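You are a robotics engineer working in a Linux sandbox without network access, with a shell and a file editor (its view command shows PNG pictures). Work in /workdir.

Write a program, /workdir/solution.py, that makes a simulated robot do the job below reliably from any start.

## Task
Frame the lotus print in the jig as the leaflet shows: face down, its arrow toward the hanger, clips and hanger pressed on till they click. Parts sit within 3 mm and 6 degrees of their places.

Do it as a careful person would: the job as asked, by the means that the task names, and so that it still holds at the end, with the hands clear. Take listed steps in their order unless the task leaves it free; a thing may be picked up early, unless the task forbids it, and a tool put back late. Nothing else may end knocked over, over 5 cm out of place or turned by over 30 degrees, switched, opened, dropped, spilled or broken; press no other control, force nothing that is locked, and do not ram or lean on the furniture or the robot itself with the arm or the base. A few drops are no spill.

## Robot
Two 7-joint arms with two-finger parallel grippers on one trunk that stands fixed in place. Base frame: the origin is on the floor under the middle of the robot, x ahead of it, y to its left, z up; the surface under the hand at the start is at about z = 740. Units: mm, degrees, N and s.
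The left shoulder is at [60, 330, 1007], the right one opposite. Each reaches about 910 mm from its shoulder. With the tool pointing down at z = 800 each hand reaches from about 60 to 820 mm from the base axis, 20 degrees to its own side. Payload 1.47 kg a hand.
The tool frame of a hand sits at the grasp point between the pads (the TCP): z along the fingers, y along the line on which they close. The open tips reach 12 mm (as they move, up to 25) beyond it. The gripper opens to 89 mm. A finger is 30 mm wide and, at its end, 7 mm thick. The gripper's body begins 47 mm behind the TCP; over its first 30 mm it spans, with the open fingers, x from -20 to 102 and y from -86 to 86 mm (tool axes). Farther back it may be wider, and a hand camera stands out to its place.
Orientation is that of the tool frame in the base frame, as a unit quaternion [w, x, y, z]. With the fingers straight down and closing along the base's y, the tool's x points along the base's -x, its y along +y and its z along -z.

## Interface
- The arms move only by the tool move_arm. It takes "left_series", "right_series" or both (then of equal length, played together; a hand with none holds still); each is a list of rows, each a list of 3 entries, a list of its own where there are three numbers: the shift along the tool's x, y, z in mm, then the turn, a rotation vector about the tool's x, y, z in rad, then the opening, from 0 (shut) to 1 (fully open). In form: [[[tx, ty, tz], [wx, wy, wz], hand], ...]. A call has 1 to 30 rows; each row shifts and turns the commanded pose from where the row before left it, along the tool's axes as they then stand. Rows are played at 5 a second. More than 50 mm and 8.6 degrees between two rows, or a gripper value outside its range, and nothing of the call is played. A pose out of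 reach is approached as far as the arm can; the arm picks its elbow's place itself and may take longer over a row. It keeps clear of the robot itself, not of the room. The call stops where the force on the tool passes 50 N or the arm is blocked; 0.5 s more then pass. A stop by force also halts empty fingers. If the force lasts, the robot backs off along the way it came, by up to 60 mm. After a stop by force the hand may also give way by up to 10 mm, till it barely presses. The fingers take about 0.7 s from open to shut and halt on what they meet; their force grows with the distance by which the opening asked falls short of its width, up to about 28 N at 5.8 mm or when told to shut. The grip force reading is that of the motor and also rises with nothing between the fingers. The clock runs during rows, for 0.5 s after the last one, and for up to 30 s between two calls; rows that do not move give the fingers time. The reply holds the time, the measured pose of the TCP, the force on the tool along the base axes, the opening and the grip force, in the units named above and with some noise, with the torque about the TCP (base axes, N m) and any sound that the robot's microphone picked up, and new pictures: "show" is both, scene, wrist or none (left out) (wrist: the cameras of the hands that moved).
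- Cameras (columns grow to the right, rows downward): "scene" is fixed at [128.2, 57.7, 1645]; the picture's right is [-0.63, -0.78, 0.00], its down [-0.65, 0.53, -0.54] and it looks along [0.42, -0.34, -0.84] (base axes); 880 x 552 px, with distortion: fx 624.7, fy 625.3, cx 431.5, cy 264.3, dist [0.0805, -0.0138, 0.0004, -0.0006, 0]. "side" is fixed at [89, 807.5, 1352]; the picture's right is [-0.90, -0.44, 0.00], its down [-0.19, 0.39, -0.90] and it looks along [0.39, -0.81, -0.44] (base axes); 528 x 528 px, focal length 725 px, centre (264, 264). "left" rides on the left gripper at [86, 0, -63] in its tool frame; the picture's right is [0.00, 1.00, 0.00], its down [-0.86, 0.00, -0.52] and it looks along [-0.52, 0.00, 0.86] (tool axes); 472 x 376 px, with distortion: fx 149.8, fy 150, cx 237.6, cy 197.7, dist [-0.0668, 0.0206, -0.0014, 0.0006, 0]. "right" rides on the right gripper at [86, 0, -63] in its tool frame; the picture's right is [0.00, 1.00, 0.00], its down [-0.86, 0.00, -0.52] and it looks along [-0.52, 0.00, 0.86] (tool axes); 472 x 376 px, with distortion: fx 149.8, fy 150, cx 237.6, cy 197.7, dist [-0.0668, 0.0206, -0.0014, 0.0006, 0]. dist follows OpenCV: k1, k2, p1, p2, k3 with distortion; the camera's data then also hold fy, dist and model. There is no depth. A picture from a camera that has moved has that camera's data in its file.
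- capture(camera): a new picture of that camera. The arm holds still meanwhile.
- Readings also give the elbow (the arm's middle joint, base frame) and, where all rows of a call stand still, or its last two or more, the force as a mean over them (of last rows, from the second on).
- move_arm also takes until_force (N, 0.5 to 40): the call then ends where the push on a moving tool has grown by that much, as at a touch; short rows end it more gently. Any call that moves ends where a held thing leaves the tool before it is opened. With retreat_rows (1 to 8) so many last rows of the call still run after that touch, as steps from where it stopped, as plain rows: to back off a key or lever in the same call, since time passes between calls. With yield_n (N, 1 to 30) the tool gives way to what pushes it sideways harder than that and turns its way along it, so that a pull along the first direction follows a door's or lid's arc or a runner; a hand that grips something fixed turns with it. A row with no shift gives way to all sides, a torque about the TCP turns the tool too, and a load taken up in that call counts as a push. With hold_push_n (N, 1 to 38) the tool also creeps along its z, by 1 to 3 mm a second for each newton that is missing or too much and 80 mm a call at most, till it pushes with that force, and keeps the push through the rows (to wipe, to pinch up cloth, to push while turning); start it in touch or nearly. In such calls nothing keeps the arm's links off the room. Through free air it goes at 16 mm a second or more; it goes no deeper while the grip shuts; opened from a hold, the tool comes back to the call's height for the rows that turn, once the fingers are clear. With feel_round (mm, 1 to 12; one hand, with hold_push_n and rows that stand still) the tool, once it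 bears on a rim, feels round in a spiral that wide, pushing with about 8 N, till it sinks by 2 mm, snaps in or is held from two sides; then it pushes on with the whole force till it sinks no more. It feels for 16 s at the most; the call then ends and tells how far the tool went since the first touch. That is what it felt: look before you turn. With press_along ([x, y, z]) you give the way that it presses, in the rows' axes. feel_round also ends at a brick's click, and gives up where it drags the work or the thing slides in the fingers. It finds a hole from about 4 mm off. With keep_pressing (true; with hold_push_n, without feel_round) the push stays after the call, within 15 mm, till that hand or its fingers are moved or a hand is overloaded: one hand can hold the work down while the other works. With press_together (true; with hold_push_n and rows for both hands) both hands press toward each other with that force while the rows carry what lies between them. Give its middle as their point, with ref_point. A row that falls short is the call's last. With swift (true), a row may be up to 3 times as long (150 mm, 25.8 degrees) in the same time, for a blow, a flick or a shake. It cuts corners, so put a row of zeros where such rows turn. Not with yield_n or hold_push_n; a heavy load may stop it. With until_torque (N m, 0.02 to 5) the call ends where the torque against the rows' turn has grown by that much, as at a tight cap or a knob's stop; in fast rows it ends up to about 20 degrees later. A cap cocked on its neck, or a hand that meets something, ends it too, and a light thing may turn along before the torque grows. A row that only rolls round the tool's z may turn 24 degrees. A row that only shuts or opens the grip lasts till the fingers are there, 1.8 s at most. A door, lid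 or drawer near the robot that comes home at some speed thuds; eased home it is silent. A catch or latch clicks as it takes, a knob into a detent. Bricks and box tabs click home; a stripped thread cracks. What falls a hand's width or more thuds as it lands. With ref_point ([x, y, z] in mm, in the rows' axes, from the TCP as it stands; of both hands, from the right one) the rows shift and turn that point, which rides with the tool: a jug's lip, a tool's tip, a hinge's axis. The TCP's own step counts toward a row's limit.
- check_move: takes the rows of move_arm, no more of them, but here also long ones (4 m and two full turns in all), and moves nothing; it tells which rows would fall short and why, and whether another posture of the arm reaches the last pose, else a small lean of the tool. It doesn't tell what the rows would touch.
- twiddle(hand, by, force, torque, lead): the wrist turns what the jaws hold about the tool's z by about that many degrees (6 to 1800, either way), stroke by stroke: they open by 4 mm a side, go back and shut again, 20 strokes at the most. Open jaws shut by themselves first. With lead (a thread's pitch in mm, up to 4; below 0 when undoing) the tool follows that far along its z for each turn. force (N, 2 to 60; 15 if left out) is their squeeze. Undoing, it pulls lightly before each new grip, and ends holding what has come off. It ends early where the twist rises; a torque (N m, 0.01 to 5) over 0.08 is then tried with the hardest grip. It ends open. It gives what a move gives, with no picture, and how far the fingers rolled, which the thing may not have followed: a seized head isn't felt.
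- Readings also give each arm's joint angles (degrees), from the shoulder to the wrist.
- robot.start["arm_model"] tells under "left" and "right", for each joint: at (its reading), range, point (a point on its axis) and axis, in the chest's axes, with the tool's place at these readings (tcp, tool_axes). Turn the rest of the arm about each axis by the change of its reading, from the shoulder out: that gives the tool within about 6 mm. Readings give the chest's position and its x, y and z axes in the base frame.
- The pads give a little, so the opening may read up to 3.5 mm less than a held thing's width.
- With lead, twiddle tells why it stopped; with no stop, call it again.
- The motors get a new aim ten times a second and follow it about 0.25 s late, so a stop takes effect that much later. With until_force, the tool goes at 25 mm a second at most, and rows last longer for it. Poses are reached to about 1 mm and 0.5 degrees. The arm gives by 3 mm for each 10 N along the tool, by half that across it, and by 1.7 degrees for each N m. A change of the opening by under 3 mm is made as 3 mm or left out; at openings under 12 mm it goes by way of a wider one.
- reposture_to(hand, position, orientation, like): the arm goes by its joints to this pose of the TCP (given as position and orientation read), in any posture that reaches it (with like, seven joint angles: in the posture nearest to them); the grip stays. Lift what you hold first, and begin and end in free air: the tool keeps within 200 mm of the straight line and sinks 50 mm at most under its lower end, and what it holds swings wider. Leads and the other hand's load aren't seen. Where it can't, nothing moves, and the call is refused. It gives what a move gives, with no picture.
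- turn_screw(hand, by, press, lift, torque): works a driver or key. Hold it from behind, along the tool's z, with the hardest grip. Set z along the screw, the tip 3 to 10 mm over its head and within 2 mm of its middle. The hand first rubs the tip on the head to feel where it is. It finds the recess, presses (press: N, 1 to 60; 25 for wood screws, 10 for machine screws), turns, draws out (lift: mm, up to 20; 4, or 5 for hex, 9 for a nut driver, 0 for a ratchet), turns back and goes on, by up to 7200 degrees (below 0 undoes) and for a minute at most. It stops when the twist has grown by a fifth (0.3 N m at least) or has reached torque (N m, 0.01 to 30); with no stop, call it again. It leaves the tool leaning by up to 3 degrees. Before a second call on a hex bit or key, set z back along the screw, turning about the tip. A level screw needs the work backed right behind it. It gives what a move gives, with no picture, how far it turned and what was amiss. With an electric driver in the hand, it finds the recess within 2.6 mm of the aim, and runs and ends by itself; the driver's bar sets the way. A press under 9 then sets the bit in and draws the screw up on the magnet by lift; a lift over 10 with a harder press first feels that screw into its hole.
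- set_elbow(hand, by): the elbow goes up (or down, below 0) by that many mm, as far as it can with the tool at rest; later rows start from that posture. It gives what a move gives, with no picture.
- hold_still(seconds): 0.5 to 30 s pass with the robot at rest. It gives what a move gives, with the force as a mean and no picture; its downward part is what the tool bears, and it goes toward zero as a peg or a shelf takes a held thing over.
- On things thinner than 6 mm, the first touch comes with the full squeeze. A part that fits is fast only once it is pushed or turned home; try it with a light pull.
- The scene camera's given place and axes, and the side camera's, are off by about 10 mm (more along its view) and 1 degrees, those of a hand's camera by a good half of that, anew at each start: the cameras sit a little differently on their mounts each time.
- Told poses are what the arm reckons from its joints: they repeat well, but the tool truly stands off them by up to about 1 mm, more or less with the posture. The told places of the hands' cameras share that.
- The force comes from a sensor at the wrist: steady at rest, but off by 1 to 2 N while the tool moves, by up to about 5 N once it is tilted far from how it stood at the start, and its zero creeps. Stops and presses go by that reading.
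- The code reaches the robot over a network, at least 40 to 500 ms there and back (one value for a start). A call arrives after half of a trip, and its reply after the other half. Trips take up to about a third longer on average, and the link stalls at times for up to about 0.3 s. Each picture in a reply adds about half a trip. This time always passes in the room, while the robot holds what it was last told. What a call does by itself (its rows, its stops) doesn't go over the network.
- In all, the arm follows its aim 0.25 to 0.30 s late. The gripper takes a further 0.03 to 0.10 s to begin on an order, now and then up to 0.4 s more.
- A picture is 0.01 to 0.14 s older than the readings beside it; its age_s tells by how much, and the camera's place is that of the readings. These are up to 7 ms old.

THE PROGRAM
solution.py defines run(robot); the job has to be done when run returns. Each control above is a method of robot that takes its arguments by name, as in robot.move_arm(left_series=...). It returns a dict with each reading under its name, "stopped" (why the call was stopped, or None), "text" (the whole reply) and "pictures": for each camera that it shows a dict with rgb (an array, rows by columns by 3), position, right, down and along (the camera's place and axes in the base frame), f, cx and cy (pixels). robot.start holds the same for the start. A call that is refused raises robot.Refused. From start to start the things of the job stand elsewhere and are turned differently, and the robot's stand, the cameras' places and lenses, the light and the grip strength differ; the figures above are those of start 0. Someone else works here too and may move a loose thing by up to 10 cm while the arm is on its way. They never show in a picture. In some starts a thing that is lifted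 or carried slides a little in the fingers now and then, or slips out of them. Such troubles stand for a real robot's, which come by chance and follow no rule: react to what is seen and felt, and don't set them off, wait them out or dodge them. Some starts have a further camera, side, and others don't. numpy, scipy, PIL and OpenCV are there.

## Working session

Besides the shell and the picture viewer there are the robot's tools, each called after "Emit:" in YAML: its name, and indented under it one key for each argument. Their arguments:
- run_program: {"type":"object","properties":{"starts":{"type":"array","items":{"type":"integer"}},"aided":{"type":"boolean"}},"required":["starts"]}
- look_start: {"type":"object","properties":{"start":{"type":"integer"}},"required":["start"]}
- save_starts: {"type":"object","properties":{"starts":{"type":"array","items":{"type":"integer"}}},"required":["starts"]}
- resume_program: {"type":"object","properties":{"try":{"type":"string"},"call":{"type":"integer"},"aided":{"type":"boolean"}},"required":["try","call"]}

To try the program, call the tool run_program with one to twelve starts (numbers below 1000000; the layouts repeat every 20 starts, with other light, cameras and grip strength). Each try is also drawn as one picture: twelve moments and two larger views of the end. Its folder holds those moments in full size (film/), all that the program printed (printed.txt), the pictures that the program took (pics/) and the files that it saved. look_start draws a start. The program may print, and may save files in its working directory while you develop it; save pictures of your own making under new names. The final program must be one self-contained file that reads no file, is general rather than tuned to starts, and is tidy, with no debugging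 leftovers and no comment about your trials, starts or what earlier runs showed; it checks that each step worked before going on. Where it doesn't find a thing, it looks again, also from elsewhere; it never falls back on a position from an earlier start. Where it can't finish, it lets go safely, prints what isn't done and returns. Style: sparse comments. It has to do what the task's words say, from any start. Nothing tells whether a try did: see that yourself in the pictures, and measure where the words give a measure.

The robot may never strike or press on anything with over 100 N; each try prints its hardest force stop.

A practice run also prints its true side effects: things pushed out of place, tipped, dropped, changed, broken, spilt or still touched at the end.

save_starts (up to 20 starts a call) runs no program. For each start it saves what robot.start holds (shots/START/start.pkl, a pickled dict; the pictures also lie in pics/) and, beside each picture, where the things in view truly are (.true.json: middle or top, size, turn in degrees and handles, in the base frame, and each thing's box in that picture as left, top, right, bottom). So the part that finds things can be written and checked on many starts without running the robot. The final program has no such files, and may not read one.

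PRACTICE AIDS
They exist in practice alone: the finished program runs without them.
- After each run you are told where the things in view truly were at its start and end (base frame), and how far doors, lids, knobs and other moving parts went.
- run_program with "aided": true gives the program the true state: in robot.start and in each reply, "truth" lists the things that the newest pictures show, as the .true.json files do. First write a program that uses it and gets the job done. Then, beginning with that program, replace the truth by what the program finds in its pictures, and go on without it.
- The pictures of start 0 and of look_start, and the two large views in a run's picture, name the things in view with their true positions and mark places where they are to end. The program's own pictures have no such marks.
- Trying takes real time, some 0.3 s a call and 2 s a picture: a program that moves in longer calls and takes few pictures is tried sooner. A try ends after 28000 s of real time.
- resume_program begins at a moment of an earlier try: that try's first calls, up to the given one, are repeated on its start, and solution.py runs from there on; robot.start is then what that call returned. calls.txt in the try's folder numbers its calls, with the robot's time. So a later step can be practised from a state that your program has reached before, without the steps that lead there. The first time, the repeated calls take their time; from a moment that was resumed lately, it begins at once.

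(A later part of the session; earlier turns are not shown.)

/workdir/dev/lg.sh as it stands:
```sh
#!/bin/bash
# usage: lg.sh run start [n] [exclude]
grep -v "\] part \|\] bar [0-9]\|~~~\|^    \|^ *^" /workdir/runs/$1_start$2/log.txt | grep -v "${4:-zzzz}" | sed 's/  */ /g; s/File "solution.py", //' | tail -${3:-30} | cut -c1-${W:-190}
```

Emit:
run_program:
  starts: [72,73,74,75,76,77,78,79,80,81,85,83]

```text
start 72: the program ran to its end; ended at 2580 s after 1074 calls; force stops 0; side effects: none; picture: runs/021_start72/film.png
truly, at the start (base frame, mm): green framing jig middle [508.0, -240.0, 750.0], turned -90.0 degrees; long frame bar middle [518.0, 140.0, 756.0], turned -9.0 degrees; pinned short frame bar middle [507.0, 75.0, 756.0], turned -9.0 degrees; long frame bar middle [544.0, -13.0, 756.0], turned -8.0 degrees; plain short frame bar middle [493.0, -66.0, 754.0], turned 167.0 degrees; clear pane middle [551.0, -545.0, 812.0], turned 89.0 degrees; cream window mount middle [553.0, -425.0, 811.0], turned 89.0 degrees; lotus print middle [551.0, -605.0, 811.0], turned 89.0 degrees; brown backing board middle [552.0, -483.0, 811.0], turned 177.0 degrees; red dovetail key middle [534.0, -377.0, 746.0], turned -16.0 degrees; red dovetail key middle [443.0, -454.0, 754.0], turned -147.0 degrees; red dovetail key middle [503.0, -508.0, 754.0], turned -164.0 degrees; red dovetail key middle [377.0, -423.0, 754.0], turned 156.0 degrees; black frame clip middle [362.0, -505.0, 755.0], turned -152.0 degrees; black frame clip middle [402.0, -363.0, 746.0], turned 21.0 degrees; black frame clip middle [422.0, -532.0, 755.0], turned -57.0 degrees
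truly, at the end (base frame, mm): green framing jig middle [508.0, -239.0, 750.0], turned -90.0 degrees; long frame bar middle [509.0, -162.0, 762.0], turned 180.0 degrees; pinned short frame bar middle [610.0, -240.0, 762.0], turned 90.0 degrees; long frame bar middle [508.0, -315.0, 762.0], turned 0.0 degrees; plain short frame bar middle [406.0, -239.0, 760.0], turned -90.0 degrees; clear pane middle [508.0, -237.0, 757.0], turned -90.0 degrees; cream window mount middle [507.0, -240.0, 760.0], turned -90.0 degrees; lotus print middle [509.0, -238.0, 762.0], turned -90.0 degrees; brown backing board middle [510.0, -237.0, 765.0], turned -90.0 degrees; red dovetail key middle [404.0, -318.0, 762.0], turned 138.0 degrees; red dovetail key middle [612.0, -319.0, 762.0], turned 44.0 degrees; red dovetail key middle [613.0, -160.0, 762.0], turned -49.0 degrees; red dovetail key middle [404.0, -160.0, 762.0], turned 45.0 degrees; black frame clip middle [464.0, -172.0, 775.0], turned 179.0 degrees; black frame clip middle [450.0, -356.0, 754.0], turned -83.0 degrees; black frame clip middle [554.0, -172.0, 775.0], turned 180.0 degrees
right bar the long bar slipped out of the fingers
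far bar the pinned short bar is not where it was
far right key the key slipped out of the fingers
print the print does not lie flat in the rebate
near right clip the clip slipped out of the fingers
near right clip the clip does not find its place
near right clip the clip is not on its pin
near right clip the clip does not find its place
near right clip the clip is not on its pin
near right clip the clip was missed by the fingers
near right clip the clip is not where it was
near left clip the clip has something in its way
near left clip the clip has something in its way
far right clip the clip has something in its way
far right clip the clip has something in its way
far right clip the clip has something in its way
far right clip the clip has something in its way
far right clip the clip has something in its way
far right clip the clip has something in its way
far left clip the clip slipped out of the fingers
Not done: the near right clip is not in place

start 73: the program ran to its end; ended at 1422 s after 565 calls; force stops 0; side effects: none; picture: runs/021_start73/film.png
truly, at the start (base frame, mm): green framing jig middle [458.0, -240.0, 750.0], turned -90.0 degrees; long frame bar middle [490.0, 132.0, 756.0], turned -5.0 degrees; pinned short frame bar middle [485.0, 66.0, 756.0], turned -5.0 degrees; long frame bar middle [479.0, 0.0, 756.0], turned -5.0 degrees; plain short frame bar middle [474.0, -66.0, 754.0], turned -5.0 degrees; clear pane middle [518.0, -547.0, 812.0], turned 90.0 degrees; cream window mount middle [518.0, -427.0, 811.0], turned 90.0 degrees; lotus print middle [518.0, -607.0, 811.0], turned 90.0 degrees; brown backing board middle [518.0, -485.0, 811.0], turned 172.0 degrees; red dovetail key middle [522.0, -449.0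, 754.0], turned 7.0 degrees; red dovetail key middle [282.0, -586.0, 746.0], turned 97.0 degrees; red dovetail key middle [382.0, -496.0, 754.0], turned -21.0 degrees; red dovetail key middle [291.0, -478.0, 750.0], turned 141.0 degrees; black frame clip middle [392.0, -416.0, 755.0], turned 99.0 degrees; black frame clip middle [551.0, -360.0, 747.0], turned 77.0 degrees; black frame clip middle [288.0, -437.0, 747.0], turned 166.0 degrees
truly, at the end (base frame, mm): green framing jig middle [458.0, -240.0, 750.0], turned -90.0 degrees; long frame bar middle [457.0, -164.0, 762.0], turned -180.0 degrees; pinned short frame bar middle [559.0, -239.0, 762.0], turned 90.0 degrees; long frame bar middle [457.0, -316.0, 762.0], turned 0.0 degrees; plain short frame bar middle [356.0, -240.0, 760.0], turned -90.0 degrees; clear pane middle [457.0, -242.0, 757.0], turned -90.0 degrees; cream window mount middle [458.0, -242.0, 760.0], turned -90.0 degrees; lotus print middle [458.0, -241.0, 762.0], turned -90.0 degrees; brown backing board middle [457.0, -241.0, 765.0], turned -90.0 degrees; red dovetail key middle [561.0, -161.0, 762.0], turned -45.0 degrees; red dovetail key middle [353.0, -319.0, 762.0], turned -45.0 degrees; red dovetail key middle [561.0, -319.0, 762.0], turned 47.0 degrees; red dovetail key middle [353.0, -162.0, 762.0], turned 45.0 degrees; black frame clip middle [502.0, -307.0, 775.0], turned 0.0 degrees; black frame clip middle [502.0, -173.0, 775.0], turned -179.0 degrees; black frame clip middle [412.0, -307.0, 775.0], turned 0.0 degrees
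far right clip the clip slipped out of the fingers
far left clip the clip was missed by the fingers
The print is framed.

start 74: the program ran to its end; ended at 1041 s after 474 calls; force stops 0; side effects: none; picture: runs/021_start74/film.png
truly, at the start (base frame, mm): green framing jig middle [558.0, -240.0, 750.0], turned -90.0 degrees; long frame bar middle [572.0, 142.0, 756.0], turned 4.0 degrees; pinned short frame bar middle [577.0, 77.0, 756.0], turned 4.0 degrees; long frame bar middle [514.0, 0.0, 756.0], turned -176.0 degrees; plain short frame bar middle [586.0, -55.0, 754.0], turned 4.0 degrees; clear pane middle [618.0, -546.0, 812.0], turned 90.0 degrees; cream window mount middle [618.0, -427.0, 811.0], turned 90.0 degrees; lotus print middle [618.0, -606.0, 811.0], turned 90.0 degrees; brown backing board middle [618.0, -485.0, 811.0], turned 173.0 degrees; red dovetail key middle [433.0, -427.0, 754.0], turned 3.0 degrees; red dovetail key middle [468.0, -401.0, 754.0], turned 4.0 degrees; red dovetail key middle [382.0, -512.0, 749.0], turned -4.0 degrees; red dovetail key middle [527.0, -577.0, 754.0], turned -135.0 degrees; black frame clip middle [420.0, -587.0, 755.0], turned -152.0 degrees; black frame clip middle [479.0, -462.0, 755.0], turned -90.0 degrees; black frame clip middle [437.0, -521.0, 755.0], turned -55.0 degrees
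truly, at the end (base frame, mm): green framing jig middle [558.0, -240.0, 750.0], turned -90.0 degrees; long frame bar middle [557.0, -164.0, 762.0], turned -180.0 degrees; pinned short frame bar middle [659.0, -240.0, 762.0], turned 90.0 degrees; long frame bar middle [558.0, -316.0, 762.0], turned 0.0 degrees; plain short frame bar middle [456.0, -240.0, 760.0], turned -90.0 degrees; clear pane middle [558.0, -242.0, 757.0], turned -90.0 degrees; cream window mount middle [557.0, -242.0, 760.0], turned -90.0 degrees; lotus print middle [557.0, -242.0, 762.0], turned -90.0 degrees; brown backing board middle [558.0, -241.0, 765.0], turned -90.0 degrees; red dovetail key middle [453.0, -162.0, 762.0], turned 46.0 degrees; red dovetail key middle [453.0, -319.0, 762.0], turned -43.0 degrees; red dovetail key middle [662.0, -319.0, 762.0], turned 46.0 degrees; red dovetail key middle [661.0, -161.0, 762.0], turned 136.0 degrees; black frame clip middle [513.0, -307.0, 775.0], turned 0.0 degrees; black frame clip middle [512.0, -174.0, 775.0], turned 179.0 degrees; black frame clip middle [602.0, -173.0, 775.0], turned -179.0 degrees
The print is framed.

start 75: the program ran to its end; ended at 1054 s after 485 calls; force stops 0; side effects: none; picture: runs/021_start75/film.png
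truly, at the start (base frame, mm): green framing jig middle [508.0, -190.0, 750.0], turned -90.0 degrees; long frame bar middle [465.0, 187.0, 756.0], turned -2.0 degrees; pinned short frame bar middle [541.0, 119.0, 756.0], turned -2.0 degrees; long frame bar middle [539.0, 53.0, 756.0], turned -2.0 degrees; plain short frame bar middle [537.0, -13.0, 754.0], turned -2.0 degrees; clear pane middle [568.0, -497.0, 812.0], turned 90.0 degrees; cream window mount middle [568.0, -377.0, 811.0], turned 90.0 degrees; lotus print middle [568.0, -557.0, 811.0], turned 90.0 degrees; brown backing board middle [568.0, -435.0, 811.0], turned -179.0 degrees; red dovetail key middle [373.0, -348.0, 754.0], turned 46.0 degrees; red dovetail key middle [341.0, -403.0, 750.0], turned -36.0 degrees; red dovetail key middle [571.0, -403.0, 754.0], turned -95.0 degrees; red dovetail key middle [430.0, -467.0, 754.0], turned -149.0 degrees; black frame clip middle [562.0, -339.0, 755.0], turned 3.0 degrees; black frame clip middle [481.0, -337.0, 755.0], turned 64.0 degrees; black frame clip middle [438.0, -411.0, 755.0], turned 160.0 degrees
truly, at the end (base frame, mm): green framing jig middle [508.0, -190.0, 750.0], turned -90.0 degrees; long frame bar middle [509.0, -114.0, 762.0], turned -180.0 degrees; pinned short frame bar middle [609.0, -190.0, 762.0], turned 90.0 degrees; long frame bar middle [508.0, -267.0, 762.0], turned 0.0 degrees; plain short frame bar middle [406.0, -190.0, 760.0], turned -90.0 degrees; clear pane middle [508.0, -192.0, 757.0], turned -90.0 degrees; cream window mount middle [507.0, -192.0, 760.0], turned -90.0 degrees; lotus print middle [509.0, -192.0, 762.0], turned -90.0 degrees; brown backing board middle [507.0, -192.0, 765.0], turned -90.0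 degrees; red dovetail key middle [404.0, -112.0, 762.0], turned 43.0 degrees; red dovetail key middle [403.0, -269.0, 762.0], turned -45.0 degrees; red dovetail key middle [612.0, -111.0, 762.0], turned -49.0 degrees; red dovetail key middle [612.0, -269.0, 762.0], turned 46.0 degrees; black frame clip middle [553.0, -257.0, 775.0], turned 1.0 degrees; black frame clip middle [554.0, -123.0, 775.0], turned -179.0 degrees; black frame clip middle [463.0, -257.0, 775.0], turned 0.0 degrees
far left key the key was missed by the fingers
far left key the key slipped out of the fingers
pane the pane slipped out of the fingers
The print is framed.

start 76: the program ran to its end; ended at 1150 s after 532 calls; force stops 0; side effects: none; picture: runs/021_start76/film.png
truly, at the start (base frame, mm): green framing jig middle [608.0, -240.0, 750.0], turned -90.0 degrees; long frame bar middle [607.0, 145.0, 756.0], turned -1.0 degrees; pinned short frame bar middle [605.0, 79.0, 756.0], turned -1.0 degrees; long frame bar middle [604.0, 13.0, 756.0], turned -1.0 degrees; plain short frame bar middle [603.0, -53.0, 754.0], turned -1.0 degrees; clear pane middle [668.0, -547.0, 812.0], turned 90.0 degrees; cream window mount middle [668.0, -427.0, 811.0], turned 90.0 degrees; lotus print middle [668.0, -607.0, 811.0], turned 90.0 degrees; brown backing board middle [668.0, -485.0, 811.0], turned 174.0 degrees; red dovetail key middle [602.0, -450.0, 754.0], turned 36.0 degrees; red dovetail key middle [434.0, -585.0, 749.0], turned -11.0 degrees; red dovetail key middle [474.0, -463.0, 754.0], turned 90.0 degrees; red dovetail key middle [608.0, -374.0, 746.0], turned -180.0 degrees; black frame clip middle [591.0, -573.0, 755.0], turned -104.0 degrees; black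 frame clip middle [420.0, -474.0, 746.0], turned 66.0 degrees; black frame clip middle [661.0, -373.0, 746.0], turned -4.0 degrees
truly, at the end (base frame, mm): green framing jig middle [608.0, -240.0, 750.0], turned -90.0 degrees; long frame bar middle [608.0, -165.0, 762.0], turned -179.0 degrees; pinned short frame bar middle [710.0, -241.0, 762.0], turned 90.0 degrees; long frame bar middle [608.0, -317.0, 762.0], turned 0.0 degrees; plain short frame bar middle [506.0, -241.0, 760.0], turned -90.0 degrees; clear pane middle [609.0, -242.0, 757.0], turned -90.0 degrees; cream window mount middle [606.0, -242.0, 760.0], turned -90.0 degrees; lotus print middle [608.0, -242.0, 762.0], turned -90.0 degrees; brown backing board middle [608.0, -242.0, 765.0], turned -90.0 degrees; red dovetail key middle [712.0, -162.0, 762.0], turned -45.0 degrees; red dovetail key middle [503.0, -163.0, 762.0], turned 42.0 degrees; red dovetail key middle [712.0, -319.0, 762.0], turned 43.0 degrees; red dovetail key middle [503.0, -320.0, 762.0], turned -42.0 degrees; black frame clip middle [653.0, -174.0, 775.0], turned 180.0 degrees; black frame clip middle [563.0, -307.0, 775.0], turned -1.0 degrees; black frame clip middle [563.0, -175.0, 775.0], turned 179.0 degrees
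hanger the hanger does not find its place
The print is framed.

start 77: the program ran to its end; ended at 995 s after 470 calls; force stops 0; side effects: none; picture: runs/021_start77/film.png
truly, at the start (base frame, mm): green framing jig middle [608.0, -190.0, 750.0], turned -90.0 degrees; long frame bar middle [623.0, 182.0, 756.0], turned 6.0 degrees; pinned short frame bar middle [626.0, 128.0, 756.0], turned 5.0 degrees; long frame bar middle [636.0, 50.0, 756.0], turned 6.0 degrees; plain short frame bar middle [605.0, -11.0, 754.0], turned 11.0 degrees; clear pane middle [673.0, -506.0, 812.0], turned 88.0 degrees; cream window mount middle [677.0, -386.0, 811.0], turned 88.0 degrees; lotus print middle [671.0, -566.0, 811.0], turned 88.0 degrees; brown backing board middle [675.0, -444.0, 811.0], turned 174.0 degrees; red dovetail key middle [553.0, -436.0, 754.0], turned 136.0 degrees; red dovetail key middle [533.0, -400.0, 754.0], turned -6.0 degrees; red dovetail key middle [590.0, -355.0, 754.0], turned 162.0 degrees; red dovetail key middle [600.0, -527.0, 754.0], turned 68.0 degrees; black frame clip middle [532.0, -526.0, 755.0], turned 142.0 degrees; black frame clip middle [630.0, -342.0, 755.0], turned 1.0 degrees; black frame clip middle [456.0, -543.0, 755.0], turned 88.0 degrees
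truly, at the end (base frame, mm): green framing jig middle [608.0, -190.0, 750.0], turned -90.0 degrees; long frame bar middle [607.0, -114.0, 762.0], turned -180.0 degrees; pinned short frame bar middle [708.0, -189.0, 762.0], turned 90.0 degrees; long frame bar middle [607.0, -266.0, 762.0], turned 0.0 degrees; plain short frame bar middle [506.0, -190.0, 760.0], turned -90.0 degrees; clear pane middle [607.0, -192.0, 757.0], turned -90.0 degrees; cream window mount middle [607.0, -192.0, 760.0], turned -90.0 degrees; lotus print middle [607.0, -191.0, 762.0], turned -90.0 degrees; brown backing board middle [606.0, -191.0, 765.0], turned -90.0 degrees; red dovetail key middle [710.0, -268.0, 762.0], turned -133.0 degrees; red dovetail key middle [502.0, -269.0, 762.0], turned -45.0 degrees; red dovetail key middle [503.0, -111.0, 762.0], turned -134.0 degrees; red dovetail key middle [710.0, -110.0, 762.0], turned -43.0 degrees; black frame clip middle [562.0, -257.0, 775.0], turned -3.0 degrees; black frame clip middle [652.0, -123.0, 775.0], turned -178.0 degrees; black frame clip middle [562.0, -123.0, 775.0], turned -179.0 degrees
near right key the key is not where it was
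The print is framed.

start 78: the program ran to its end; ended at 2168 s after 927 calls; force stops 0; side effects: none; picture: runs/021_start78/film.png
truly, at the start (base frame, mm): green framing jig middle [458.0, -240.0, 750.0], turned -90.0 degrees; long frame bar middle [437.0, 125.0, 756.0], turned -1.0 degrees; pinned short frame bar middle [436.0, 59.0, 756.0], turned -1.0 degrees; long frame bar middle [435.0, -7.0, 756.0], turned -1.0 degrees; plain short frame bar middle [434.0, -73.0, 754.0], turned -1.0 degrees; clear pane middle [518.0, -547.0, 812.0], turned 90.0 degrees; cream window mount middle [518.0, -427.0, 811.0], turned 90.0 degrees; lotus print middle [518.0, -607.0, 811.0], turned 90.0 degrees; brown backing board middle [518.0, -485.0, 811.0], turned 173.0 degrees; red dovetail key middle [391.0, -458.0, 754.0], turned 22.0 degrees; red dovetail key middle [290.0, -516.0, 750.0], turned -1.0 degrees; red dovetail key middle [373.0, -367.0, 746.0], turned -4.0 degrees; red dovetail key middle [533.0, -450.0, 754.0], turned 56.0 degrees; black frame clip middle [326.0, -517.0, 755.0], turned 2.0 degrees; black frame clip middle [289.0, -385.0, 747.0], turned -5.0 degrees; black frame clip middle [323.0, -446.0, 755.0], turned -80.0 degrees
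truly, at the end (base frame, mm): green framing jig middle [458.0, -240.0, 750.0], turned -90.0 degrees; long frame bar middle [459.0, -164.0, 762.0], turned 180.0 degrees; pinned short frame bar middle [560.0, -241.0, 762.0], turned 90.0 degrees; long frame bar middle [459.0, -317.0, 762.0], turned 0.0 degrees; plain short frame bar middle [357.0, -240.0, 760.0], turned -90.0 degrees; clear pane middle [460.0, -242.0, 757.0], turned -90.0 degrees; cream window mount middle [458.0, -242.0, 760.0], turned -90.0 degrees; lotus print middle [458.0, -242.0, 762.0], turned -90.0 degrees; brown backing board middle [458.0, -239.0, 765.0], turned -90.0 degrees; red dovetail key middle [563.0, -320.0, 762.0], turned -135.0 degrees; red dovetail key middle [355.0, -319.0, 762.0], turned 136.0 degrees; red dovetail key middle [355.0, -161.0, 762.0], turned -138.0 degrees; red dovetail key middle [563.0, -162.0, 762.0], turned 133.0 degrees; black frame clip middle [414.0, -173.0, 775.0], turned -179.0 degrees; black frame clip middle [504.0, -174.0, 775.0], turned 180.0 degrees; black frame clip middle [504.0, -307.0, 775.0], turned 0.0 degrees
left bar the long bar slipped out of the fingers
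far bar the pinned short bar slipped out of the fingers
far right key the key slipped out of the fingers
far right key the key was missed by the fingers
far right key the key slipped out of the fingers
far right key the key does not find its place
far right key the key does not find its place
far right key the key does not find its place
far right key the key does not find its place
mount the mount slipped out of the fingers
far right key no key can be reached
far right key the key was missed by the fingers
far right key the key was missed by the fingers
far right key the key was missed by the fingers
far right key the key was missed by the fingers
far right key no key can be reached
far right key the key was missed by the fingers
Not done: the far right key is not in place

start 79: the program ran to its end; ended at 1055 s after 477 calls; force stops 0; side effects: none; picture: runs/021_start79/film.png
truly, at the start (base frame, mm): green framing jig middle [508.0, -240.0, 750.0], turned -90.0 degrees; long frame bar middle [512.0, 143.0, 756.0], turned -8.0 degrees; pinned short frame bar middle [503.0, 78.0, 756.0], turned -8.0 degrees; long frame bar middle [494.0, 12.0, 756.0], turned -8.0 degrees; plain short frame bar middle [486.0, -53.0, 754.0], turned -8.0 degrees; clear pane middle [568.0, -550.0, 812.0], turned 92.0 degrees; cream window mount middle [563.0, -430.0, 811.0], turned 92.0 degrees; lotus print middle [570.0, -610.0, 811.0], turned 92.0 degrees; brown backing board middle [565.0, -488.0, 811.0], turned 170.0 degrees; red dovetail key middle [532.0, -385.0, 746.0], turned -76.0 degrees; red dovetail key middle [495.0, -384.0, 746.0], turned 180.0 degrees; red dovetail key middle [493.0, -517.0, 754.0], turned -90.0 degrees; red dovetail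 key middle [403.0, -447.0, 754.0], turned -2.0 degrees; black frame clip middle [501.0, -456.0, 755.0], turned -103.0 degrees; black frame clip middle [335.0, -473.0, 747.0], turned 170.0 degrees; black frame clip middle [340.0, -432.0, 755.0], turned 72.0 degrees
truly, at the end (base frame, mm): green framing jig middle [508.0, -240.0, 750.0], turned -90.0 degrees; long frame bar middle [508.0, -164.0, 762.0], turned -180.0 degrees; pinned short frame bar middle [609.0, -240.0, 762.0], turned 90.0 degrees; long frame bar middle [507.0, -316.0, 762.0], turned 0.0 degrees; plain short frame bar middle [406.0, -241.0, 760.0], turned -90.0 degrees; clear pane middle [508.0, -242.0, 757.0], turned -90.0 degrees; cream window mount middle [508.0, -242.0, 760.0], turned -90.0 degrees; lotus print middle [508.0, -242.0, 762.0], turned -90.0 degrees; brown backing board middle [508.0, -241.0, 765.0], turned -90.0 degrees; red dovetail key middle [611.0, -319.0, 762.0], turned -133.0 degrees; red dovetail key middle [404.0, -162.0, 762.0], turned 43.0 degrees; red dovetail key middle [612.0, -161.0, 762.0], turned -48.0 degrees; red dovetail key middle [403.0, -319.0, 762.0], turned 135.0 degrees; black frame clip middle [463.0, -174.0, 775.0], turned -180.0 degrees; black frame clip middle [552.0, -307.0, 775.0], turned 0.0 degrees; black frame clip middle [553.0, -173.0, 775.0], turned 180.0 degrees
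pane the pane slipped out of the fingers
far left clip the clip slipped out of the fingers
The print is framed.

start 80: the program ran to its end; ended at 224 s after 84 calls; force stops 0; side effects: none; picture: runs/021_start80/film.png
truly, at the start (base frame, mm): green framing jig middle [558.0, -240.0, 750.0], turned -90.0 degrees; long frame bar middle [594.0, 140.0, 756.0], turned -2.0 degrees; pinned short frame bar middle [592.0, 74.0, 756.0], turned -2.0 degrees; long frame bar middle [513.0, 6.0, 756.0], turned -1.0 degrees; plain short frame bar middle [589.0, -58.0, 754.0], turned -2.0 degrees; clear pane middle [618.0, -546.0, 812.0], turned 90.0 degrees; cream window mount middle [618.0, -427.0, 811.0], turned 90.0 degrees; lotus print middle [618.0, -606.0, 811.0], turned 90.0 degrees; brown backing board middle [618.0, -485.0, 811.0], turned 174.0 degrees; red dovetail key middle [510.0, -455.0, 754.0], turned 0.0 degrees; red dovetail key middle [516.0, -515.0, 754.0], turned 87.0 degrees; red dovetail key middle [591.0, -460.0, 754.0], turned -160.0 degrees; red dovetail key middle [478.0, -372.0, 749.0], turned -122.0 degrees; black frame clip middle [422.0, -515.0, 755.0], turned 30.0 degrees; black frame clip middle [390.0, -444.0, 747.0], turned -176.0 degrees; black frame clip middle [561.0, -576.0, 755.0], turned -78.0 degrees
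truly, at the end (base frame, mm): green framing jig middle [558.0, -240.0, 750.0], turned -90.0 degrees; long frame bar middle [558.0, -167.0, 762.0], turned 179.0 degrees; pinned short frame bar middle [592.0, 74.0, 756.0], turned -2.0 degrees; long frame bar middle [559.0, -315.0, 762.0], turned 0.0 degrees; plain short frame bar middle [589.0, -58.0, 754.0], turned -2.0 degrees; clear pane middle [618.0, -546.0, 812.0], turned 90.0 degrees; cream window mount middle [618.0, -427.0, 811.0], turned 90.0 degrees; lotus print middle [618.0, -606.0, 811.0], turned 90.0 degrees; brown backing board middle [618.0, -485.0, 811.0], turned 174.0 degrees; red dovetail key middle [510.0, -455.0, 754.0], turned 0.0 degrees; red dovetail key middle [516.0, -515.0, 754.0], turned 87.0 degrees; red dovetail key middle [591.0, -460.0, 754.0], turned -160.0 degrees; red dovetail key middle [478.0, -372.0, 749.0], turned -122.0 degrees; black frame clip middle [422.0, -515.0, 755.0], turned 30.0 degrees; black frame clip middle [390.0, -444.0, 747.0], turned -176.0 degrees; black frame clip middle [561.0, -576.0, 755.0], turned -78.0 degrees
left bar the long bar slipped out of the fingers
left bar the long bar is not where it was
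left bar the long bar is not where it was
left bar the long bar is not where it was
left bar the long bar is not where it was
left bar the long bar is not where it was
left bar the long bar is not where it was
Not done: the left bar is not in place; the near bar is not in place; the far bar is not in place; the pane is not in place; the mount is not in place; the print is not in place; the backing is not in place; the near right key is not in place; the near left key is not in place; the far right key is not in place; the far left key is not in place; the near right clip is not in place; the near left clip is not in place; the far right clip is not in place; the far left clip is not in place; the hanger is not in place

start 81: the program ran to its end; ended at 1183 s after 536 calls; force stops 0; side effects: none; picture: runs/021_start81/film.png
truly, at the start (base frame, mm): green framing jig middle [508.0, -290.0, 750.0], turned -90.0 degrees; long frame bar middle [506.0, 93.0, 756.0], turned -3.0 degrees; pinned short frame bar middle [502.0, 27.0, 756.0], turned -3.0 degrees; long frame bar middle [498.0, -39.0, 756.0], turned -3.0 degrees; plain short frame bar middle [495.0, -105.0, 754.0], turned -3.0 degrees; clear pane middle [568.0, -597.0, 812.0], turned 90.0 degrees; cream window mount middle [568.0, -477.0, 811.0], turned 90.0 degrees; lotus print middle [568.0, -657.0, 811.0], turned 90.0 degrees; brown backing board middle [568.0, -535.0, 811.0], turned 174.0 degrees; red dovetail key middle [434.0, -566.0, 754.0], turned 43.0 degrees; red dovetail key middle [527.0, -619.0, 754.0], turned -1.0 degrees; red dovetail key middle [373.0, -559.0, 754.0], turned 0.0 degrees; red dovetail key middle [334.0, -534.0, 746.0], turned -109.0 degrees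; black frame clip middle [396.0, -431.0, 747.0], turned -90.0 degrees; black frame clip middle [438.0, -475.0, 755.0], turned 126.0 degrees; black frame clip middle [342.0, -647.0, 747.0], turned -172.0 degrees
truly, at the end (base frame, mm): green framing jig middle [508.0, -290.0, 750.0], turned -90.0 degrees; long frame bar middle [507.0, -215.0, 762.0], turned -180.0 degrees; pinned short frame bar middle [609.0, -291.0, 762.0], turned 90.0 degrees; long frame bar middle [508.0, -366.0, 762.0], turned 0.0 degrees; plain short frame bar middle [406.0, -291.0, 760.0], turned -90.0 degrees; clear pane middle [508.0, -292.0, 757.0], turned -90.0 degrees; cream window mount middle [506.0, -292.0, 760.0], turned -90.0 degrees; lotus print middle [508.0, -292.0, 762.0], turned -90.0 degrees; brown backing board middle [506.0, -292.0, 765.0], turned -90.0 degrees; red dovetail key middle [612.0, -369.0, 762.0], turned -135.0 degrees; red dovetail key middle [611.0, -212.0, 762.0], turned -45.0 degrees; red dovetail key middle [403.0, -212.0, 762.0], turned 45.0 degrees; red dovetail key middle [404.0, -369.0, 762.0], turned -42.0 degrees; black frame clip middle [552.0, -224.0, 775.0], turned -180.0 degrees; black frame clip middle [553.0, -357.0, 775.0], turned 1.0 degrees; black frame clip middle [462.0, -224.0, 775.0], turned 179.0 degrees
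far left key no key is to be found
far left key no key is to be found
far left key no key is to be found
far left key no key is to be found
far left key no key is to be found
far left key no key is to be found
far left key no key is to be found
far right clip the clip was missed by the fingers
The print is framed.

start 85: the program ran to its end; ended at 1190 s after 527 calls; force stops 0; side effects: none; picture: runs/021_start85/film.png
truly, at the start (base frame, mm): green framing jig middle [558.0, -240.0, 750.0], turned -90.0 degrees; long frame bar middle [544.0, 127.0, 756.0], turned -4.0 degrees; pinned short frame bar middle [539.0, 61.0, 756.0], turned -4.0 degrees; long frame bar middle [534.0, -5.0, 756.0], turned -4.0 degrees; plain short frame bar middle [529.0, -71.0, 754.0], turned -4.0 degrees; clear pane middle [618.0, -546.0, 812.0], turned 90.0 degrees; cream window mount middle [618.0, -427.0, 811.0], turned 90.0 degrees; lotus print middle [618.0, -606.0, 811.0], turned 90.0 degrees; brown backing board middle [618.0, -485.0, 811.0], turned 178.0 degrees; red dovetail key middle [426.0, -391.0, 754.0], turned -179.0 degrees; red dovetail key middle [522.0, -577.0, 754.0], turned -133.0 degrees; red dovetail key middle [378.0, -468.0, 746.0], turned -78.0 degrees; red dovetail key middle [572.0, -396.0, 754.0], turned 128.0 degrees; black frame clip middle [465.0, -438.0, 755.0], turned -80.0 degrees; black frame clip middle [505.0, -467.0, 755.0], turned 167.0 degrees; black frame clip middle [372.0, -558.0, 746.0], turned 112.0 degrees
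truly, at the end (base frame, mm): green framing jig middle [558.0, -240.0, 750.0], turned -90.0 degrees; long frame bar middle [557.0, -164.0, 762.0], turned 180.0 degrees; pinned short frame bar middle [659.0, -240.0, 762.0], turned 91.0 degrees; long frame bar middle [558.0, -316.0, 762.0], turned 0.0 degrees; plain short frame bar middle [456.0, -240.0, 760.0], turned -90.0 degrees; clear pane middle [558.0, -242.0, 757.0], turned -90.0 degrees; cream window mount middle [556.0, -242.0, 760.0], turned -90.0 degrees; lotus print middle [558.0, -241.0, 762.0], turned -90.0 degrees; brown backing board middle [558.0, -241.0, 765.0], turned -90.0 degrees; red dovetail key middle [663.0, -319.0, 762.0], turned 45.0 degrees; red dovetail key middle [661.0, -161.0, 762.0], turned -44.0 degrees; red dovetail key middle [454.0, -319.0, 762.0], turned -43.0 degrees; red dovetail key middle [453.0, -161.0, 762.0], turned 45.0 degrees; black frame clip middle [512.0, -174.0, 775.0], turned 180.0 degrees; black frame clip middle [602.0, -174.0, 775.0], turned 180.0 degrees; black frame clip middle [514.0, -307.0, 775.0], turned 0.0 degrees
pane the pane slipped out of the fingers
near left clip the clip slipped out of the fingers
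The print is framed.

start 83: the program ran to its end; ended at 1483 s after 723 calls; force stops 0; side effects: none; picture: runs/021_start83/film.png
truly, at the start (base frame, mm): green framing jig middle [558.0, -190.0, 750.0], turned -90.0 degrees; long frame bar middle [560.0, 196.0, 756.0], turned 10.0 degrees; pinned short frame bar middle [571.0, 131.0, 756.0], turned 10.0 degrees; long frame bar middle [582.0, 66.0, 756.0], turned 10.0 degrees; plain short frame bar middle [562.0, -5.0, 754.0], turned -171.0 degrees; clear pane middle [589.0, -498.0, 812.0], turned 88.0 degrees; cream window mount middle [594.0, -378.0, 811.0], turned 88.0 degrees; lotus print middle [587.0, -558.0, 811.0], turned 88.0 degrees; brown backing board middle [592.0, -437.0, 811.0], turned 175.0 degrees; red dovetail key middle [418.0, -315.0, 746.0], turned 169.0 degrees; red dovetail key middle [398.0, -520.0, 754.0], turned -87.0 degrees; red dovetail key middle [458.0, -457.0, 754.0], turned -21.0 degrees; red dovetail key middle [573.0, -408.0, 754.0], turned 107.0 degrees; black frame clip middle [446.0, -376.0, 755.0], turned 75.0 degrees; black frame clip middle [507.0, -341.0, 755.0], turned -67.0 degrees; black frame clip middle [463.0, -419.0, 755.0], turned 105.0 degrees
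truly, at the end (base frame, mm): green framing jig middle [558.0, -190.0, 750.0], turned -90.0 degrees; long frame bar middle [556.0, -115.0, 762.0], turned -180.0 degrees; pinned short frame bar middle [658.0, -190.0, 762.0], turned 90.0 degrees; long frame bar middle [558.0, -267.0, 762.0], turned 0.0 degrees; plain short frame bar middle [456.0, -190.0, 760.0], turned -90.0 degrees; clear pane middle [557.0, -192.0, 757.0], turned -90.0 degrees; cream window mount middle [557.0, -192.0, 760.0], turned -90.0 degrees; lotus print middle [558.0, -192.0, 762.0], turned -90.0 degrees; brown backing board middle [557.0, -192.0, 765.0], turned -90.0 degrees; red dovetail key middle [454.0, -269.0, 762.0], turned -43.0 degrees; red dovetail key middle [452.0, -112.0, 762.0], turned -135.0 degrees; red dovetail key middle [660.0, -111.0, 762.0], turned -44.0 degrees; red dovetail key middle [662.0, -269.0, 762.0], turned 49.0 degrees; black frame clip middle [601.0, -124.0, 775.0], turned -180.0 degrees; black frame clip middle [511.0, -124.0, 775.0], turned -179.0 degrees; black frame clip middle [603.0, -257.0, 775.0], turned 0.0 degrees
near right key the key does not find its place
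far right key the key slipped out of the fingers
far left key the key does not find its place
The print is framed.
```

```bash
cd /workdir; W=260 dev/lg.sh 021 80 70 "File\|Traceback"
```

```text
[c2 p1] rough jig (562.5 -240.0 748.4 y1.0 t0.0) 0.79
[c7 p6] rough jig (557.5 -240.0 748.4 y1.0 t0.0) 0.92
[c7 p6] calibrate [-2.43 3.74 -6.41 -0.46 -0.04 0.64 0.05 0.28 0.68 -0. 0.01 -0.93] [0.98 0.71 0.96 0. ]
[c10 p6] floor (557.5 -239.7 752.7 y0.1 t0.0) -0.64
[c14 p8] rack (557.5 -512.7 748.0 y0.0 t0.0) (557.3 -514.0 748.0 y0.1 t0.0) 0.83
[c24 p18] rack [-0.46 -0.2 0.01] 0.68 2733.0
[c24 p18] CKPT right bar 24
[c25 p19] bar again [0.39 0.14 0.4 ] [0.27 0.05 0.01] 0.95
[c27 p19] take long bar 28.0 27.9 [-0.54 -0.29 -0.46] [ 0.1 0. -0.1]
[c28 p20] jig [ 0.2 -0.42 0. ] 0.83 169.0
[c28 p20] in hand long bar [-0.06 0.07 0.2 -0.02 -0.01 -0.02] [0.84 0.86 0.86 0.86 0.83 0.86 0.85]
[c30 p20] bar down [0.43 0.41 1.18] [ 0.3 0.1 -0.4] [-0.02, 0.04, 0.01]
[c33 p21] jig [0.14 0.27 0. ] 0.81 183.0
[c33 p21] bar seated right bar [0.44 0.23 0.22] [-0.09 -0.01 0.18] 0.96 0.62
[c33 p21] CKPT left bar 33
[c34 p22] bar again [ 1.12 -0.42 0.04] [ 0.09 0.01 -0.06] 0.97
[c36 p22] take long bar 28.0 27.9 [ 0.1 0.18 -0.13] [ 0.4 0.2 -0.2]
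[c38 p23] jig [0.13 0.14 0. ] 0.93 123.0
[c38 p23] in hand long bar [-0.36 -0.12 -0.45 -0.03 -0.03 0.05] [0.9 0.9 0.73 0.61 0.83 0.77 0.57]
<run_path>.Lost: the long bar slipped out of the fingers

[c43 p25] jig [-0.14 0.25 0. ] 0.91 138.0
[c43 p25] fallen bar [(np.float64(0.89), '(558.3 -149.4 752.2 y178.8 t0.1)'), (np.float64(0.89), '(558.3 -149.4 752.2 y178.8 t0.1)'), (np.float64(0.89), '(558.3 -149.4 752.2 y178.8 t0.1)'), (np.float64(0.88), '(558.3 -149.4 752.2 y178.8 t0.1)')]
[c46 p25] felt bar 768.04 (558.3 -149.4 752.2 y178.8 t0.1) -0.18
[c47 p26] jig [-0.68 -0.32 0. ] 0.82 173.0
[c47 p26] bar seated left bar [ 0.02 -0.65 -0.04] [ 0.01 -0.01 0.52] 0.44 1.73
<run_path>.Lost: the long bar is not where it was

[c50 p28] jig [0.58 0.31 0. ] 0.92 137.0
[c50 p28] fallen bar [(np.float64(0.91), '(558.2 -149.3 752.2 y178.8 t0.1)'), (np.float64(0.91), '(558.2 -149.3 752.2 y178.8 t0.1)'), (np.float64(0.92), '(558.1 -149.3 752.1 y178.7 t0.1)'), (np.float64(0.92), '(558.0 -149.3 752.2 y178.7 t0.1)')]
[c53 p28] felt bar 768.14 (558.1 -149.3 752.1 y178.7 t0.1) 0.0
[c54 p29] jig [-0.5 -0.36 0. ] 0.82 177.0
[c54 p29] bar seated left bar [-0.46 -0.48 0.07] [0.03 0. 0.53] 0.45 1.58
<run_path>.Lost: the long bar is not where it was

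[c57 p31] jig [0.41 0.39 0. ] 0.88 137.0
[c57 p31] fallen bar [(np.float64(0.87), '(557.9 -149.4 752.1 y178.8 t0.1)'), (np.float64(0.87), '(557.9 -149.4 752.1 y178.8 t0.1)'), (np.float64(0.88), '(557.9 -149.3 752.2 y178.8 t0.1)'), (np.float64(0.88), '(557.9 -149.4 752.1 y178.8 t0.1)')]
[c60 p31] felt bar 767.84 (557.9 -149.4 752.1 y178.8 t0.1) -0.31
[c61 p32] jig [-0.57 -0.2 0. ] 0.8 169.0
[c61 p32] jig [-0.57 -0.2 0. ] 0.8 170.0
[c61 p32] bar seated left bar [-0.45 -0.61 0.05] [ 0.03 -0.01 0.55] 0.47 1.74
<run_path>.Lost: the long bar is not where it was

[c64 p34] jig [0.62 0.23 0. ] 0.91 138.0
[c64 p34] fallen bar [(np.float64(0.91), '(557.8 -149.3 752.2 y178.8 t0.1)'), (np.float64(0.9), '(557.8 -149.3 752.2 y178.8 t0.1)'), (np.float64(0.91), '(557.8 -149.3 752.2 y178.8 t0.1)'), (np.float64(0.91), '(557.9 -149.3 752.2 y178.8 t0.1)')]
[c67 p34] felt bar 767.84 (557.8 -149.3 752.2 y178.8 t0.1) -0.37
[c68 p35] jig [-0.71 -0.24 0. ] 0.8 169.0
[c68 p35] jig [-0.86 -0.24 0. ] 0.78 168.0
[c68 p35] bar seated left bar [-0.46 -0.59 0.06] [ 0. -0.03 0.57] 0.46 1.76
<run_path>.Lost: the long bar is not where it was

[c71 p37] jig [0.92 0.3 0. ] 0.9 142.0
[c71 p37] fallen bar [(np.float64(0.9), '(558.1 -149.3 752.2 y178.8 t0.1)'), (np.float64(0.9), '(558.1 -149.3 752.2 y178.8 t0.1)'), (np.float64(0.9), '(558.1 -149.3 752.2 y178.8 t0.1)'), (np.float64(0.9), '(558.0 -149.3 752.2 y178.8 t0.1)')]
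[c74 p37] felt bar 768.04 (558.1 -149.3 752.2 y178.8 t0.1) -0.14
[c75 p38] jig [-0.63 -0.55 0. ] 0.82 177.0
[c75 p38] bar seated left bar [-0.48 -0.58 0.15] [0.04 0.01 0.49] 0.45 1.61
<run_path>.Lost: the long bar is not where it was

[c78 p40] jig [0.82 0.41 0. ] 0.89 141.0
[c78 p40] fallen bar [(np.float64(0.87), '(558.2 -149.4 752.2 y178.8 t0.1)'), (np.float64(0.89), '(558.2 -149.4 752.2 y178.8 t0.1)'), (np.float64(0.89), '(558.2 -149.4 752.2 y178.8 t0.1)'), (np.float64(0.89), '(558.3 -149.4 752.2 y178.8 t0.1)')]
[c81 p40] felt bar 768.04 (558.2 -149.4 752.2 y178.8 t0.1) -0.17
[c82 p41] jig [-0.62 -0.17 0. ] 0.77 166.0
[c82 p41] jig [-0.62 -0.17 0. ] 0.77 166.0
[c82 p41] bar seated left bar [-0.31 -0.32 0.05] [0.02 0.03 0.64] 0.41 1.64
<run_path>.Lost: the long bar is not where it was

[c84 p42] real 640.25 ['the left bar is not in place', 'the near bar is not in place', 'the far bar is not in place', 'the pane is not in place', 'the mount is not in place', 'the print is not in place', 'the backing is not in place', 'the near right key is no
```

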